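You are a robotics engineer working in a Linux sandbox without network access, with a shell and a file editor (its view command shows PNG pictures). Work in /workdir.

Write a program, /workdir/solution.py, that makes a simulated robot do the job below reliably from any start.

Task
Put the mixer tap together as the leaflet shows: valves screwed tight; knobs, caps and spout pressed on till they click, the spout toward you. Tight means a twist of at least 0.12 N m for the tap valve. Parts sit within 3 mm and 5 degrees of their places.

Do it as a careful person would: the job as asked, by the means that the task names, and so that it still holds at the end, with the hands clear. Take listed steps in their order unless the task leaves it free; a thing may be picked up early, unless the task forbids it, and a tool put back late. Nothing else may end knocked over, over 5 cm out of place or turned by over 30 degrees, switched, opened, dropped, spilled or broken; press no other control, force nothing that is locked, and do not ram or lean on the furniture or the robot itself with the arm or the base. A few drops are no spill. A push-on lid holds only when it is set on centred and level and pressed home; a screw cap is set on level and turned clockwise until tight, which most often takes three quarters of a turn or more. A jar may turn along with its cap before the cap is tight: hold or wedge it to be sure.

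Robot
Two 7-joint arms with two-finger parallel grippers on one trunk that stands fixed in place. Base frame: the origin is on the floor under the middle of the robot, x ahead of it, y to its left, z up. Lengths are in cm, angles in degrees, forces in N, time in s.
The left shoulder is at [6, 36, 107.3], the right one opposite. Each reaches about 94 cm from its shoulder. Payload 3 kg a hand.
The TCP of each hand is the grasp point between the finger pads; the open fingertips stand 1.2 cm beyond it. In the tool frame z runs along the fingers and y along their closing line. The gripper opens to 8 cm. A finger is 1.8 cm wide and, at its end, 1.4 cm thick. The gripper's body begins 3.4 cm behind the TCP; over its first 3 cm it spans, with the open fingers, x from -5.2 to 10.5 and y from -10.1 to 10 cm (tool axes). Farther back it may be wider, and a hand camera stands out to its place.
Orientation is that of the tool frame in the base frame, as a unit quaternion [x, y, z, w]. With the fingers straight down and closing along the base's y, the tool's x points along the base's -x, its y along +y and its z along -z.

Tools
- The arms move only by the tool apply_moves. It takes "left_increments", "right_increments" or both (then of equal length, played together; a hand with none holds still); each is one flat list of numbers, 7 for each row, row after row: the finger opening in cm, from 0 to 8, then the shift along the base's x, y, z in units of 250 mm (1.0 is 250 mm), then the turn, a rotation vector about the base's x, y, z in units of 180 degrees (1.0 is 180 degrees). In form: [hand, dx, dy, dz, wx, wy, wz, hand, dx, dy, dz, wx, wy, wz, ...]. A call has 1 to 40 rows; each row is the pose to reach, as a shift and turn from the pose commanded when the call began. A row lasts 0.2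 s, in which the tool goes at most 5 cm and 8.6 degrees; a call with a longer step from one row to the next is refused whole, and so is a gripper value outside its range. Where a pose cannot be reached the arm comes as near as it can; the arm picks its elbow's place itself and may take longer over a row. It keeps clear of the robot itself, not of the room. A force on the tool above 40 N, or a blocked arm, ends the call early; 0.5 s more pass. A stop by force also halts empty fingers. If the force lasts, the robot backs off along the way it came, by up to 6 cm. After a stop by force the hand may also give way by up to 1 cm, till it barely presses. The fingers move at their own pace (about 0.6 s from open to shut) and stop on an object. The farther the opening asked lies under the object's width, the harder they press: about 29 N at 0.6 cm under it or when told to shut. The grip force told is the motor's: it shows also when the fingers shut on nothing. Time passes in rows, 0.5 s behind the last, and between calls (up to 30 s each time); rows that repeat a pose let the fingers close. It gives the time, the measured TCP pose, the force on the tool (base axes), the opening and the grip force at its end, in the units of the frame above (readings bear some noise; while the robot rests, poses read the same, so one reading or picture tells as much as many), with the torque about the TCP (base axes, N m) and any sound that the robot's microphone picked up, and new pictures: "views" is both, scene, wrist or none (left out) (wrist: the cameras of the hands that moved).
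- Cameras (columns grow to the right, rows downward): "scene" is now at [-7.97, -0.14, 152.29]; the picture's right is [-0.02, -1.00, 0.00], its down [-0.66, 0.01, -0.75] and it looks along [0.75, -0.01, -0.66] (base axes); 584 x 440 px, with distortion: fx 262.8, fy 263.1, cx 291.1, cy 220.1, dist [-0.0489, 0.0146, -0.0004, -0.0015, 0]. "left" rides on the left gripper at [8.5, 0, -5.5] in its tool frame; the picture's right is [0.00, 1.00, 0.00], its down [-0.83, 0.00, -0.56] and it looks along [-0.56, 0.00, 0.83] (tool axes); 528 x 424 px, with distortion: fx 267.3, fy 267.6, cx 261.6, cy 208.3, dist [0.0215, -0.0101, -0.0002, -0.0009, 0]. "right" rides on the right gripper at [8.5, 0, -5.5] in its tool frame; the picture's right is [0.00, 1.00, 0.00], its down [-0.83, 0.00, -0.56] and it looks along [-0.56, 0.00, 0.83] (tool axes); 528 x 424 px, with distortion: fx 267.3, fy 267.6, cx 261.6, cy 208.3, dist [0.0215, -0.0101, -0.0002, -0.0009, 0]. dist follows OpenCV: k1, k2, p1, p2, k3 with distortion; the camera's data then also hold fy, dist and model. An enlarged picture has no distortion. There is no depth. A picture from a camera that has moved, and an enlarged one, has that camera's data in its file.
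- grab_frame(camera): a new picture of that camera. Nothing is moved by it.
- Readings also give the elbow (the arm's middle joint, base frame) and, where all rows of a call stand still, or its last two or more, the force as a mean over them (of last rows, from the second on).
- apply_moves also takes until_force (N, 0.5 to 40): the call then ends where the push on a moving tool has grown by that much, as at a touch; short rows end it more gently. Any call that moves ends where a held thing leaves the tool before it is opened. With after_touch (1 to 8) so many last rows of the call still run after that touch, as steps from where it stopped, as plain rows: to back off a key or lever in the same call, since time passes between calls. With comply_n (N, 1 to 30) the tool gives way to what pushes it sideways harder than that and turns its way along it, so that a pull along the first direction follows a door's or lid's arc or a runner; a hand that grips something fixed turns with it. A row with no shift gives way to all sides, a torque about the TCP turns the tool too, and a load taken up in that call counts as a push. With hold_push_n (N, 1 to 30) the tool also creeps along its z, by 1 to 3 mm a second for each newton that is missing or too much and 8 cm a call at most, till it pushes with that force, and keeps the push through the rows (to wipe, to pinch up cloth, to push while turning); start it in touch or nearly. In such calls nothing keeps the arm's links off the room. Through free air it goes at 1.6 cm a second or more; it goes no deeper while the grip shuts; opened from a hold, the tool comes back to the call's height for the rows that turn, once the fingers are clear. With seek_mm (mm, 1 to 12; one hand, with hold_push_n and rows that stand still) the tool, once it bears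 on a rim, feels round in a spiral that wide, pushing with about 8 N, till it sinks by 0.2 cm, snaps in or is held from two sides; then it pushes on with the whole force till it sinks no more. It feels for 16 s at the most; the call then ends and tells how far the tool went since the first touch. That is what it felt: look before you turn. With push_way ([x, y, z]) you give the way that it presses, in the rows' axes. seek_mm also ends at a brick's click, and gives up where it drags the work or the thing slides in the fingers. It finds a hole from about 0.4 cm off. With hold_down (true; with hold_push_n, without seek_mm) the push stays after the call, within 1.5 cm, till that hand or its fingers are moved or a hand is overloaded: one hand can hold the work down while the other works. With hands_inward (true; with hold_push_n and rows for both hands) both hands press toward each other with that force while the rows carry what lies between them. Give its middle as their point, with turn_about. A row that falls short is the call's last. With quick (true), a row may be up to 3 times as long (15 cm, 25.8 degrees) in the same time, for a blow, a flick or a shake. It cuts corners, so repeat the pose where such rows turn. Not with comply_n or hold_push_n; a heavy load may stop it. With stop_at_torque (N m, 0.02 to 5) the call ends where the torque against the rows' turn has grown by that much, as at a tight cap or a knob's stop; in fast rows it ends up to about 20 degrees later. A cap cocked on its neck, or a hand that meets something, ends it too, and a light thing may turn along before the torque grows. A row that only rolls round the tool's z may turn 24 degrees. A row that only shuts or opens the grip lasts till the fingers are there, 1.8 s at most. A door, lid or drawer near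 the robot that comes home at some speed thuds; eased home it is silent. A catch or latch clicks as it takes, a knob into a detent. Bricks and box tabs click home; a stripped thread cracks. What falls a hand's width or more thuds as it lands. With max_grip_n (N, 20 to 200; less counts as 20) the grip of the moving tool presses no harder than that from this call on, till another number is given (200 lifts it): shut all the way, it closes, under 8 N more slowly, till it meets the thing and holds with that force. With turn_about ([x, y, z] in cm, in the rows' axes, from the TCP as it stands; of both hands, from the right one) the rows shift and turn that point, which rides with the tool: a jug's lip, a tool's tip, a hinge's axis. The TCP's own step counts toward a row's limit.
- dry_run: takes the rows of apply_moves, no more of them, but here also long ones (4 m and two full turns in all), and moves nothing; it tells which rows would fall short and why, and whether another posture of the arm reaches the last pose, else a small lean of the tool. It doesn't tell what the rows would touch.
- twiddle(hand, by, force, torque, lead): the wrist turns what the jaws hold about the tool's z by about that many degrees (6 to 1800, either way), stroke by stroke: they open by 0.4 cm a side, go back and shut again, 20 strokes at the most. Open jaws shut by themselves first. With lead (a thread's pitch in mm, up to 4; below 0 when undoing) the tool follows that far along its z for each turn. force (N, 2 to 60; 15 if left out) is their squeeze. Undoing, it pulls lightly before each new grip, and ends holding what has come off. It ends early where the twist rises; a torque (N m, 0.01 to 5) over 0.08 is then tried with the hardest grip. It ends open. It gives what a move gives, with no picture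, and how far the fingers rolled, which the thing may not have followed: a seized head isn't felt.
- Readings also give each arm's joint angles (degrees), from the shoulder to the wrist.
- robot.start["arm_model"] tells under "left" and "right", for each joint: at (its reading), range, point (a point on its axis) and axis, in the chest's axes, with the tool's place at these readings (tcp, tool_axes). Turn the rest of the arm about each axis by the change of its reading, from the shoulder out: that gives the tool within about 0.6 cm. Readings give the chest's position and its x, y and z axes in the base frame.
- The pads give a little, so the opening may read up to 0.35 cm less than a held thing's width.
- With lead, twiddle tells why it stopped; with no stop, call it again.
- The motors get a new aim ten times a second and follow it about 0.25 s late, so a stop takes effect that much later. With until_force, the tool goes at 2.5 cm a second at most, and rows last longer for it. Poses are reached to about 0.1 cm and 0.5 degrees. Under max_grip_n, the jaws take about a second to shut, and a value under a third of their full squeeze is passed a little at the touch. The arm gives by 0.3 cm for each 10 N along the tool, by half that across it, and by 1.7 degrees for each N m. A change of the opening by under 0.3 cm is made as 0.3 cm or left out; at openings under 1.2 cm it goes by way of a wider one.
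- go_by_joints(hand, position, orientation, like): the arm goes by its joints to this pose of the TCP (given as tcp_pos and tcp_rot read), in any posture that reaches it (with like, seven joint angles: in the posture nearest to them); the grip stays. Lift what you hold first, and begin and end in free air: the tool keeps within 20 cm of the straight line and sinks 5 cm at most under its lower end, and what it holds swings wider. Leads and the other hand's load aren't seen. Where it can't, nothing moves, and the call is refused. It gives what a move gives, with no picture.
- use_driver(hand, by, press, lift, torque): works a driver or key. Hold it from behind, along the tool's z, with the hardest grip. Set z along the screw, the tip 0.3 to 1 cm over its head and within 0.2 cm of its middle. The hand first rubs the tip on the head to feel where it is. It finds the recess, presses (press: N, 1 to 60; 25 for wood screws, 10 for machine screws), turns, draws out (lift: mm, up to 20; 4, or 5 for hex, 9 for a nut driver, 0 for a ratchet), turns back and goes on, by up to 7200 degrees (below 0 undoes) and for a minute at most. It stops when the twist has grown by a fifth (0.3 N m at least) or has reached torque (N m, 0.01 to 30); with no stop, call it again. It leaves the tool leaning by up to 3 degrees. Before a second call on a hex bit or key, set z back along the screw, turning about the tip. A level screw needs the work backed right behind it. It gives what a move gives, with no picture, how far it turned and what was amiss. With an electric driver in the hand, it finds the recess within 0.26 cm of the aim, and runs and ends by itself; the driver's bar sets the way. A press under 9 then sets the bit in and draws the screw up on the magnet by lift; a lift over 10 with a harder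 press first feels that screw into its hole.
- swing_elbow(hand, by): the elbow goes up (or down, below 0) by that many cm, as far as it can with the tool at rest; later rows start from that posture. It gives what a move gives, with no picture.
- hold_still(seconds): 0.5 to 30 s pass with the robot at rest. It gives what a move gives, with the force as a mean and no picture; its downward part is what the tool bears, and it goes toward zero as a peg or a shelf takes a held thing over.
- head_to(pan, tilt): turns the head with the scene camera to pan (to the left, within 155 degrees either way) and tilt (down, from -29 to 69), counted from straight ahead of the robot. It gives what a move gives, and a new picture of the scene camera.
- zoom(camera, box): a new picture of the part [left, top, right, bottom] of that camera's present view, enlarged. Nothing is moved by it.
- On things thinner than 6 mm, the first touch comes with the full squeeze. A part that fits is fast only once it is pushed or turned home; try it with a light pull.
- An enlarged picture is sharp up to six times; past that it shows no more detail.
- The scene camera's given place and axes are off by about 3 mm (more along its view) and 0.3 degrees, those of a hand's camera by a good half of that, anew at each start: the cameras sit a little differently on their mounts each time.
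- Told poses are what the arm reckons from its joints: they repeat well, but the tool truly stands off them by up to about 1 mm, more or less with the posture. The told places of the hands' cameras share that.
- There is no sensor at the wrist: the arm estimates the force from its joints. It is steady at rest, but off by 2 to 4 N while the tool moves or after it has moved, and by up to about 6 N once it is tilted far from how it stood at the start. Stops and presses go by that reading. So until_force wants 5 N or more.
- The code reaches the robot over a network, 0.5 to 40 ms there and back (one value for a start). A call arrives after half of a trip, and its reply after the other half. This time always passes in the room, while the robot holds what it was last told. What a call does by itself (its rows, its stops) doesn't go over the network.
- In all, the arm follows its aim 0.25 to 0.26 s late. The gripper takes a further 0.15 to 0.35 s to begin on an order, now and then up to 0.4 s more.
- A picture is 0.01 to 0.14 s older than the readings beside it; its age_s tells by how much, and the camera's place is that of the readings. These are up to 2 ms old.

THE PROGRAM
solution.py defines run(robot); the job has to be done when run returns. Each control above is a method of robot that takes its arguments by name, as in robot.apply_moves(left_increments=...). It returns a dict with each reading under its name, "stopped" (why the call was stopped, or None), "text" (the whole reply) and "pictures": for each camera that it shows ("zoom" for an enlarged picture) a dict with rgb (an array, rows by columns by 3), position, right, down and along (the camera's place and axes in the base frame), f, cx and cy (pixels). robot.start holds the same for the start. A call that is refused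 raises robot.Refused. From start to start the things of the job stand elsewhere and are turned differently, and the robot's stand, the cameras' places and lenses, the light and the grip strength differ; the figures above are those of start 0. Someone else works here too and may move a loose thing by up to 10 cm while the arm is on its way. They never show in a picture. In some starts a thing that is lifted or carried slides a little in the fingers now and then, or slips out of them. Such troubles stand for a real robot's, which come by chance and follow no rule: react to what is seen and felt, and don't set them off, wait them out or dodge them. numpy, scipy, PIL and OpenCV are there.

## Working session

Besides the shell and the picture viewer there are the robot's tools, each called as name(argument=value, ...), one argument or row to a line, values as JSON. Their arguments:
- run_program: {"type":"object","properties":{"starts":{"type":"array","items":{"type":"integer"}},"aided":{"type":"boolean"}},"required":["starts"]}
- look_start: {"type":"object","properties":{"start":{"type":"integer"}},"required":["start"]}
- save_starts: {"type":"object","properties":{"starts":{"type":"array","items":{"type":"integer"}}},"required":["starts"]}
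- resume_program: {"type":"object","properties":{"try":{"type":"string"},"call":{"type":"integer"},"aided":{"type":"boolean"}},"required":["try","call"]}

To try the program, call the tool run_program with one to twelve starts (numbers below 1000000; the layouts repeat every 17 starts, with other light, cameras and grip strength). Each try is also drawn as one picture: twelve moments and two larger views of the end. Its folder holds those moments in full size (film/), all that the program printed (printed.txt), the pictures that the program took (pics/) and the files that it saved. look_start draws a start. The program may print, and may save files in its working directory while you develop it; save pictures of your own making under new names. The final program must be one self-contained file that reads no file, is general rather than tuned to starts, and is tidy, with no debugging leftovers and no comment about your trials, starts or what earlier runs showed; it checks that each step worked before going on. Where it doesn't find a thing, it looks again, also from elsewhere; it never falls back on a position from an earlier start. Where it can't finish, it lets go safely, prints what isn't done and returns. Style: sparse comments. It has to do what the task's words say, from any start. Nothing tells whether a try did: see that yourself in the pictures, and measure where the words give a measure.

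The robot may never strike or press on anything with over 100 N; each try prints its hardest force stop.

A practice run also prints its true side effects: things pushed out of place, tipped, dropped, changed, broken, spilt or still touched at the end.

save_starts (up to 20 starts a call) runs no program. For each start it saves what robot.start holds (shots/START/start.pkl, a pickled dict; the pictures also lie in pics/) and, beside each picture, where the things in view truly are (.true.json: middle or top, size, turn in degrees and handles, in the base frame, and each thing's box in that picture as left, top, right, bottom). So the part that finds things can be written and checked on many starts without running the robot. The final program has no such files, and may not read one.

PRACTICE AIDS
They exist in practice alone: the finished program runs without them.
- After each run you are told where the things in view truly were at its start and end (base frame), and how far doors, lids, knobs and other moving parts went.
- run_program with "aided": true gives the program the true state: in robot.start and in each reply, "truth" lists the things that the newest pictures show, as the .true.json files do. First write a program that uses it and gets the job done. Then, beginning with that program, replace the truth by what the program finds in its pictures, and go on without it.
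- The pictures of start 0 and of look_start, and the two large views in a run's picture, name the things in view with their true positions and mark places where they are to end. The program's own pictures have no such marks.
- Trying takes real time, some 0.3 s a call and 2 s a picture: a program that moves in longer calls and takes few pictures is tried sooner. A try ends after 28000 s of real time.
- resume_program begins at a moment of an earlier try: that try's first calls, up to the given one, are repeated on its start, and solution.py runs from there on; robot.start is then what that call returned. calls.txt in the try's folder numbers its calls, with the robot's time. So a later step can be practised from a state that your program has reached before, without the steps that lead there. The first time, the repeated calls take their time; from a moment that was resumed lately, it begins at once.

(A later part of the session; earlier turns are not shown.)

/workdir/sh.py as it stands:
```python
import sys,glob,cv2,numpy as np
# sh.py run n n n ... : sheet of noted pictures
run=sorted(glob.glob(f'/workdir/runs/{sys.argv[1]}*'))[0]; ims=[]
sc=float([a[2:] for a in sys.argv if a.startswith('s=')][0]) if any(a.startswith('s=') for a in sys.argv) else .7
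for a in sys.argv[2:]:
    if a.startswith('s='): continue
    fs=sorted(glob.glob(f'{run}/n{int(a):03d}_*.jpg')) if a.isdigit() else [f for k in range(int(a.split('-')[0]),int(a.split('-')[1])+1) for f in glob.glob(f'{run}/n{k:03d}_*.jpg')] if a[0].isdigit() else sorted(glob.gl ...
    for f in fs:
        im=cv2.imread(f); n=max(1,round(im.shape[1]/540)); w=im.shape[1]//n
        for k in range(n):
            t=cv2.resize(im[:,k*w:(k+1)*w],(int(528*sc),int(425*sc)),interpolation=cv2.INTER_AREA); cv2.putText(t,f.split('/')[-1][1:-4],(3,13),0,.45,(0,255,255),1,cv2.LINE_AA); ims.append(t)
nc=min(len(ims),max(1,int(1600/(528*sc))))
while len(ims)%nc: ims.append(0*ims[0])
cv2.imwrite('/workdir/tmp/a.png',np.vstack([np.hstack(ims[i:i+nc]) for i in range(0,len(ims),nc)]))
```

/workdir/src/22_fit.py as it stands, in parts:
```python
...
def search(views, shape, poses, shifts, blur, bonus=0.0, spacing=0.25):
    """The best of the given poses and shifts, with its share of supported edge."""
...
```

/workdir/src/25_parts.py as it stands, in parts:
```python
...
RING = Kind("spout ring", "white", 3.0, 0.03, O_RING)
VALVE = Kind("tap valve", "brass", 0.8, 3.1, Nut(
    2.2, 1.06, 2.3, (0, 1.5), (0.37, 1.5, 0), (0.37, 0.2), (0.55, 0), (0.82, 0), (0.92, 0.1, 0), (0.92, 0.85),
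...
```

```bash
cd /workdir && cat > an.py <<'EOF'
import sys,glob,re,numpy as np
# an.py RUN[_startN] : anomalies in notes
for run in sorted(f for a in sys.argv[1:] for f in glob.glob(f'/workdir/runs/{a}*')):
    try: L=open(run+'/notes.txt').read().split('\n')
    except: continue
    out=[]; last=''
    for l in L:
        w=l.split()
        if len(w)<2: continue
        k=w[1]; l=re.sub(r'\s+',' ',l).replace('[ ','[').replace(' ]',']')
        m=re.search(r'TRUE d\[(.*?)\]',l); d=np.array(m.group(1).split(),float) if m else np.zeros(3)
        f=re.findall(r' (-?\d\.\d+) ',l); bad=False
        if k in('TROUBLE','travel','replan','aside','hunt','fallen','slid','undo','nudge') : bad=True
        if k=='plan': last=l; bad=float(re.search(r' (\d+\.\d+) ',l).group(1))>25
        if k=='tap': bad=float(w[2])<.33
        if k in('sight','after'): bad=float(f[0])<.33 or abs(d).max()>.25
        if k=='in': bad=abs(d).max()>.25 or ('stopped' in l and not any(x in last for x in('knob','spout 1','neck','cap','tap valve')))
        if k=='held': bad=abs(d).max()>.28
        if k in('mark','offer'): bad=float(w[2])<.3
        if k=='green': bad=float(w[2])<.8
        if k=='seated': bad=w[2]!='True' or w[3]!='True' or (w[4]!='True' and any(x in last for x in('knob','neck','cap')))
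        if k=='twiddle': bad='stopped' in l and 'rose to' not in l
        if bad: out.append('  '+l[:230])
    print(run.split('/')[-1],last[-60:]); print('\n'.join(out))
EOF
python an.py 027_start1 027_start8; grep -A45 -m1 'plan tap knob' runs/027_start8/notes.txt | cut -c1-230 | tail -34; tail -14 runs/027_start8/notes.txt | cut -c1-230
```

```text
027_start1  swan-neck spout 7.507 left 0.0 False t=866 real=765 cpu=141
  19 hunt [45.857 -4.896 74.107] ['spout ring']
  46 after spout collar 0.307 [0. 0.031 -4.304] [-0.005 -0.002 1.] TRUE d[-0.07 -0.02 -0.05] tilt 0
  133 plan tap valve 29.807 left 114.367 True t=500 real=488 cpu=114
  213 seated True False True
  225 seated True False True
  227 sight swan-neck spout 0.588 [51.486 -11.399 75.326] [-0.436 -0.154 0.019] [0.015 -0.016 1.] TRUE d[2.89 -3.27 5.9] tilt 2
  231 held swan-neck spout 1.78 [0.698 0. 12.622] 0.62 [0.705 0.019 12.62] [-0.001 -0.001 -1.] 0.617 [0.73 0.023 12.557] [-0.001 -0.002 -1.] TRUE d[-3.06 3.04 5.98] tilt 0
  234 in [] [0.012 -0.009 -1.637] -1.65 [0.8 -0.7 0.2] TRUE d[-3.12 2.95 5.96] tilt 0
  236 after swan-neck spout 0.5 [-0.034 0.06 -1.819] [0.003 -0.005 1.] TRUE d[-3.03 2.94 6.04] tilt 0
027_start8 swan-neck spout 0.645 right 0.0 False t=815 real=736 cpu=118
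  26 aside blue index cap 15.082
  50 after spout collar 0.279 [0.097 -0. -4.293] [-0. 0.002 1.] TRUE d[-0.02 -0.11 -0.08] tilt 0
  125 plan tap valve 25.826 left 108.0 False t=470 real=469 cpu=100
  206 seated True False True
  218 seated True False True
  220 sight swan-neck spout 0.515 [76.072 -34.663 75.334] [0.36 -0.249 0.011] [0.017 0.007 1.] TRUE d[4.4 -0.05 5.89] tilt 2
  224 held swan-neck spout 1.76 [0.779 0. 12.688] 0.589 [0.8 0.039 12.686] [-0.006 -0.003 -1.] 0.593 [0.826 0.045 12.632] [-0.008 -0.004 -1.] TRUE d[-4.23 -0.14 5.98] tilt 1
  227 in [] [0.023 0.009 -1.634] -1.65 [-0.2 -1.1 -0.8] TRUE d[-4.16 -0.23 5.94] tilt 0
  229 after swan-neck spout 0.468 [-0.086 -0.037 -1.88] [0.013 -0.001 1.] TRUE d[-4.1 -0.14 6.08] tilt 0
177 in [] [ 0.014 -0.055  2.684] 2.6 [ 1.1 -0.2  2.8] TRUE d[-0.07 -0.04 -0.06] tilt 0
178 press 18 [] [76.07  2.55 86.2 ] [-1.8  1.9 17.2]
179 press 26 ['heard: snap'] [76.04  2.58 86.07] [-2.4  1.8 25.7]
180 after tap knob 0.682 [-0.    -0.007  2.55 ] [-0.001  0.     1.   ] TRUE d[-0.06  0.01 -0.12] tilt 0
181 seated True True True
182 plan tap knob 8.365 left 27.0 False t=711 real=651 cpu=111
183 sight tap knob 0.761 [89.025 23.546 74.08 ] [-0.008 -0.166 -0.043] [-0. -0.  1.] TRUE d[-0.02 -0.05 -0.13] tilt 0
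184 down [-0.038  0.061 -0.063] [1.5 1.5] [1.  1.  1.3]
185 grip 4.39 4.3 29.9
186 onward fit 0.438
187 held tap knob 4.39 [-1.129  0.     2.006] 0.706 [-1.104  0.005  2.025] [ 0.447 -0.002 -0.895] 0.715 [-1.111  0.006  2.031] [ 0.446 -0.002 -0.895] TRUE d[-0.02 -0.09 -0.11] tilt 0
188 mark 0.63 [ 0.012 -0.015  0.006]
189 near [ 0.008 -0.013  4.732]
190 in [] [-0.072  0.027  2.672] 2.6 [0.7 1.1 0.4] TRUE d[ 0.01 -0.08 -0.04] tilt 0
191 press 18 [] [ 76.12 -12.61  86.45] [-1.2  2.1 17.3]
192 press 26 ['heard: snap'] [ 76.09 -12.61  86.33] [-0.5  0.7 26.3]
193 after tap knob 0.692 [-0.066 -0.006  2.518] [ 0.005 -0.004  1.   ] TRUE d[-0.   -0.04 -0.09] tilt 0
194 seated True True True
195 plan red index cap 0.278 left 0.0 False t=739 real=681 cpu=113
196 sight red index cap 0.607 [58.658 28.695 74.045] [ 0.271  0.002 -0.077] [-0. -0.  1.] TRUE d[-0.06 -0.1   0.01] tilt 0
197 down [ 0.062 -0.065 -0.025] [2. 2.] [0.9 0.4 0.4]
198 grip 2.45 2.6 29.6
199 onward fit 0.002
200 held red index cap 2.45 [-0.066  0.     1.895] 0.412 [-0.013 -0.006  1.908] [-0.011  0.005 -1.   ] 0.533 [-0.155 -0.004  2.   ] [ 0.001  0.005 -1.   ] TRUE d[-0.07 -0.1  -0.05] tilt 0
201 mark 0.651 [-0.049  0.011 -0.013]
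202 near [-0.022 -0.027  6.429]
203 in ["stopped in row 4 (left hand): the force on the tool changed by as much as was asked; the commanded pose now lies on the row's line, as far along as the tool got"] [0.008 0.013 5.429] 5.25 [1.4 1.3 2. ] TRUE d[-0.12 -0.11 
204 press 18 ['heard: snap'] [75.97  2.66 89.29] [-2.8  1.8 17. ]
205 after red index cap 0.68 [-0.039  0.009  4.913] [0.005 0.004 1.   ] TRUE d[ 0.03 -0.01  0.11] tilt 0
206 seated True False True
207 plan blue index cap 0.038 right 0.0 False t=770 real=705 cpu=116
208 sight blue index cap 0.745 [61.208 19.25  74.042] [ 0.177  0.161 -0.081] [0. 0. 1.] TRUE d[-0.01 -0.05  0.01] tilt 0
209 down [-0.068 -0.03  -0.022] [3. 3.] [0.6 0.6 0.6]
210 grip 2.45 2.6 30.2
217 after blue index cap 0.71 [0.038 0.012 4.932] [-0.007  0.001  1.   ] TRUE d[-0.04 -0.04  0.09] tilt 0
218 seated True False True
219 plan swan-neck spout 0.645 right 0.0 False t=815 real=736 cpu=118
220 sight swan-neck spout 0.515 [ 76.072 -34.663  75.334] [ 0.36  -0.249  0.011] [0.017 0.007 1.   ] TRUE d[ 4.4  -0.05  5.89] tilt 2
221 down [ 0.057  0.011 -0.005] [3. 3.] [ 0.  -0.4  0. ]
222 grip 1.76 1.958 29.6
223 onward fit 0.529
224 held swan-neck spout 1.76 [ 0.779  0.    12.688] 0.589 [ 0.8    0.039 12.686] [-0.006 -0.003 -1.   ] 0.593 [ 0.826  0.045 12.632] [-0.008 -0.004 -1.   ] TRUE d[-4.23 -0.14  5.98] tilt 1
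225 mark 0.502 [-0.142  0.006 -0.009]
226 near [0.003 0.009 1.056]
227 in [] [ 0.023  0.009 -1.634] -1.65 [-0.2 -1.1 -0.8] TRUE d[-4.16 -0.23  5.94] tilt 0
228 press 18 ['heard: snap'] [75.19 -4.99 94.84] [-2.  -2.1 16.5]
229 after swan-neck spout 0.468 [-0.086 -0.037 -1.88 ] [ 0.013 -0.001  1.   ] TRUE d[-4.1  -0.14  6.08] tilt 0
230 seated True True True
```

```bash
cd /workdir && grep -h "held valve seal" runs/027_*/notes.txt | cut -c1-200; a=$(grep "held valve seal" runs/027_start8/notes.txt | cut -d' ' -f1); python sh.py 027_start8 $a s=1.0
```

```text
75 held valve seal 1.27 [-0.075  0.     1.237] 0.383 [-0.2    0.004  1.238] [-0.005 -0.001 -1.   ] 0.443 [-0.838  0.005  1.682] [ 0.05   0.002 -0.999] TRUE d[-0.19 -0.03  0.04] tilt 6
86 held valve seal 1.3 [0.046 0.    1.257] 0.347 [-0.019  0.01   1.26 ] [-0.02  -0.002 -1.   ] 0.427 [-0.697  0.003  1.747] [ 0.033  0.    -0.999] TRUE d[-0.09  0.03  0.02] tilt 3
76 held valve seal 1.27 [0.    0.    1.146] 0.316 [-0.163 -0.002  1.144] [ 0.006 -0.001 -1.   ] 0.395 [-0.587 -0.009  1.452] [ 0.052 -0.004 -0.999] TRUE d[-0.1   0.01  0.18] tilt 44
81 held valve seal 1.27 [-0.163  0.     1.144] 0.355 [-0.17  -0.01   1.143] [ 0.01  -0.002 -1.   ] 0.444 [-0.68  -0.012  1.506] [ 0.075 -0.002 -0.997] TRUE d[-0.08  0.06  0.24] tilt 59
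88 held valve seal 1.27 [-0.17   0.     1.143] 0.327 [-0.163  0.001  1.142] [ 0.014 -0.001 -1.   ] 0.422 [-0.743 -0.011  1.55 ] [ 0.084 -0.004 -0.996] TRUE d[-0.09  0.01  0.16] tilt 44
79 held valve seal 1.3 [0.071 0.    1.236] 0.35 [ 0.055 -0.014  1.238] [-0.008  0.001 -1.   ] 0.438 [-0.639 -0.011  1.742] [ 0.059  0.001 -0.998] TRUE d[ 0.05 -0.01 -0.04] tilt 1
90 held valve seal 1.3 [0.091 0.    1.219] 0.375 [ 0.054 -0.029  1.222] [-0.007 -0.001 -1.   ] 0.429 [-0.619 -0.008  1.712] [ 0.054 -0.    -0.999] TRUE d[-0.    0.03 -0.01] tilt 2
```

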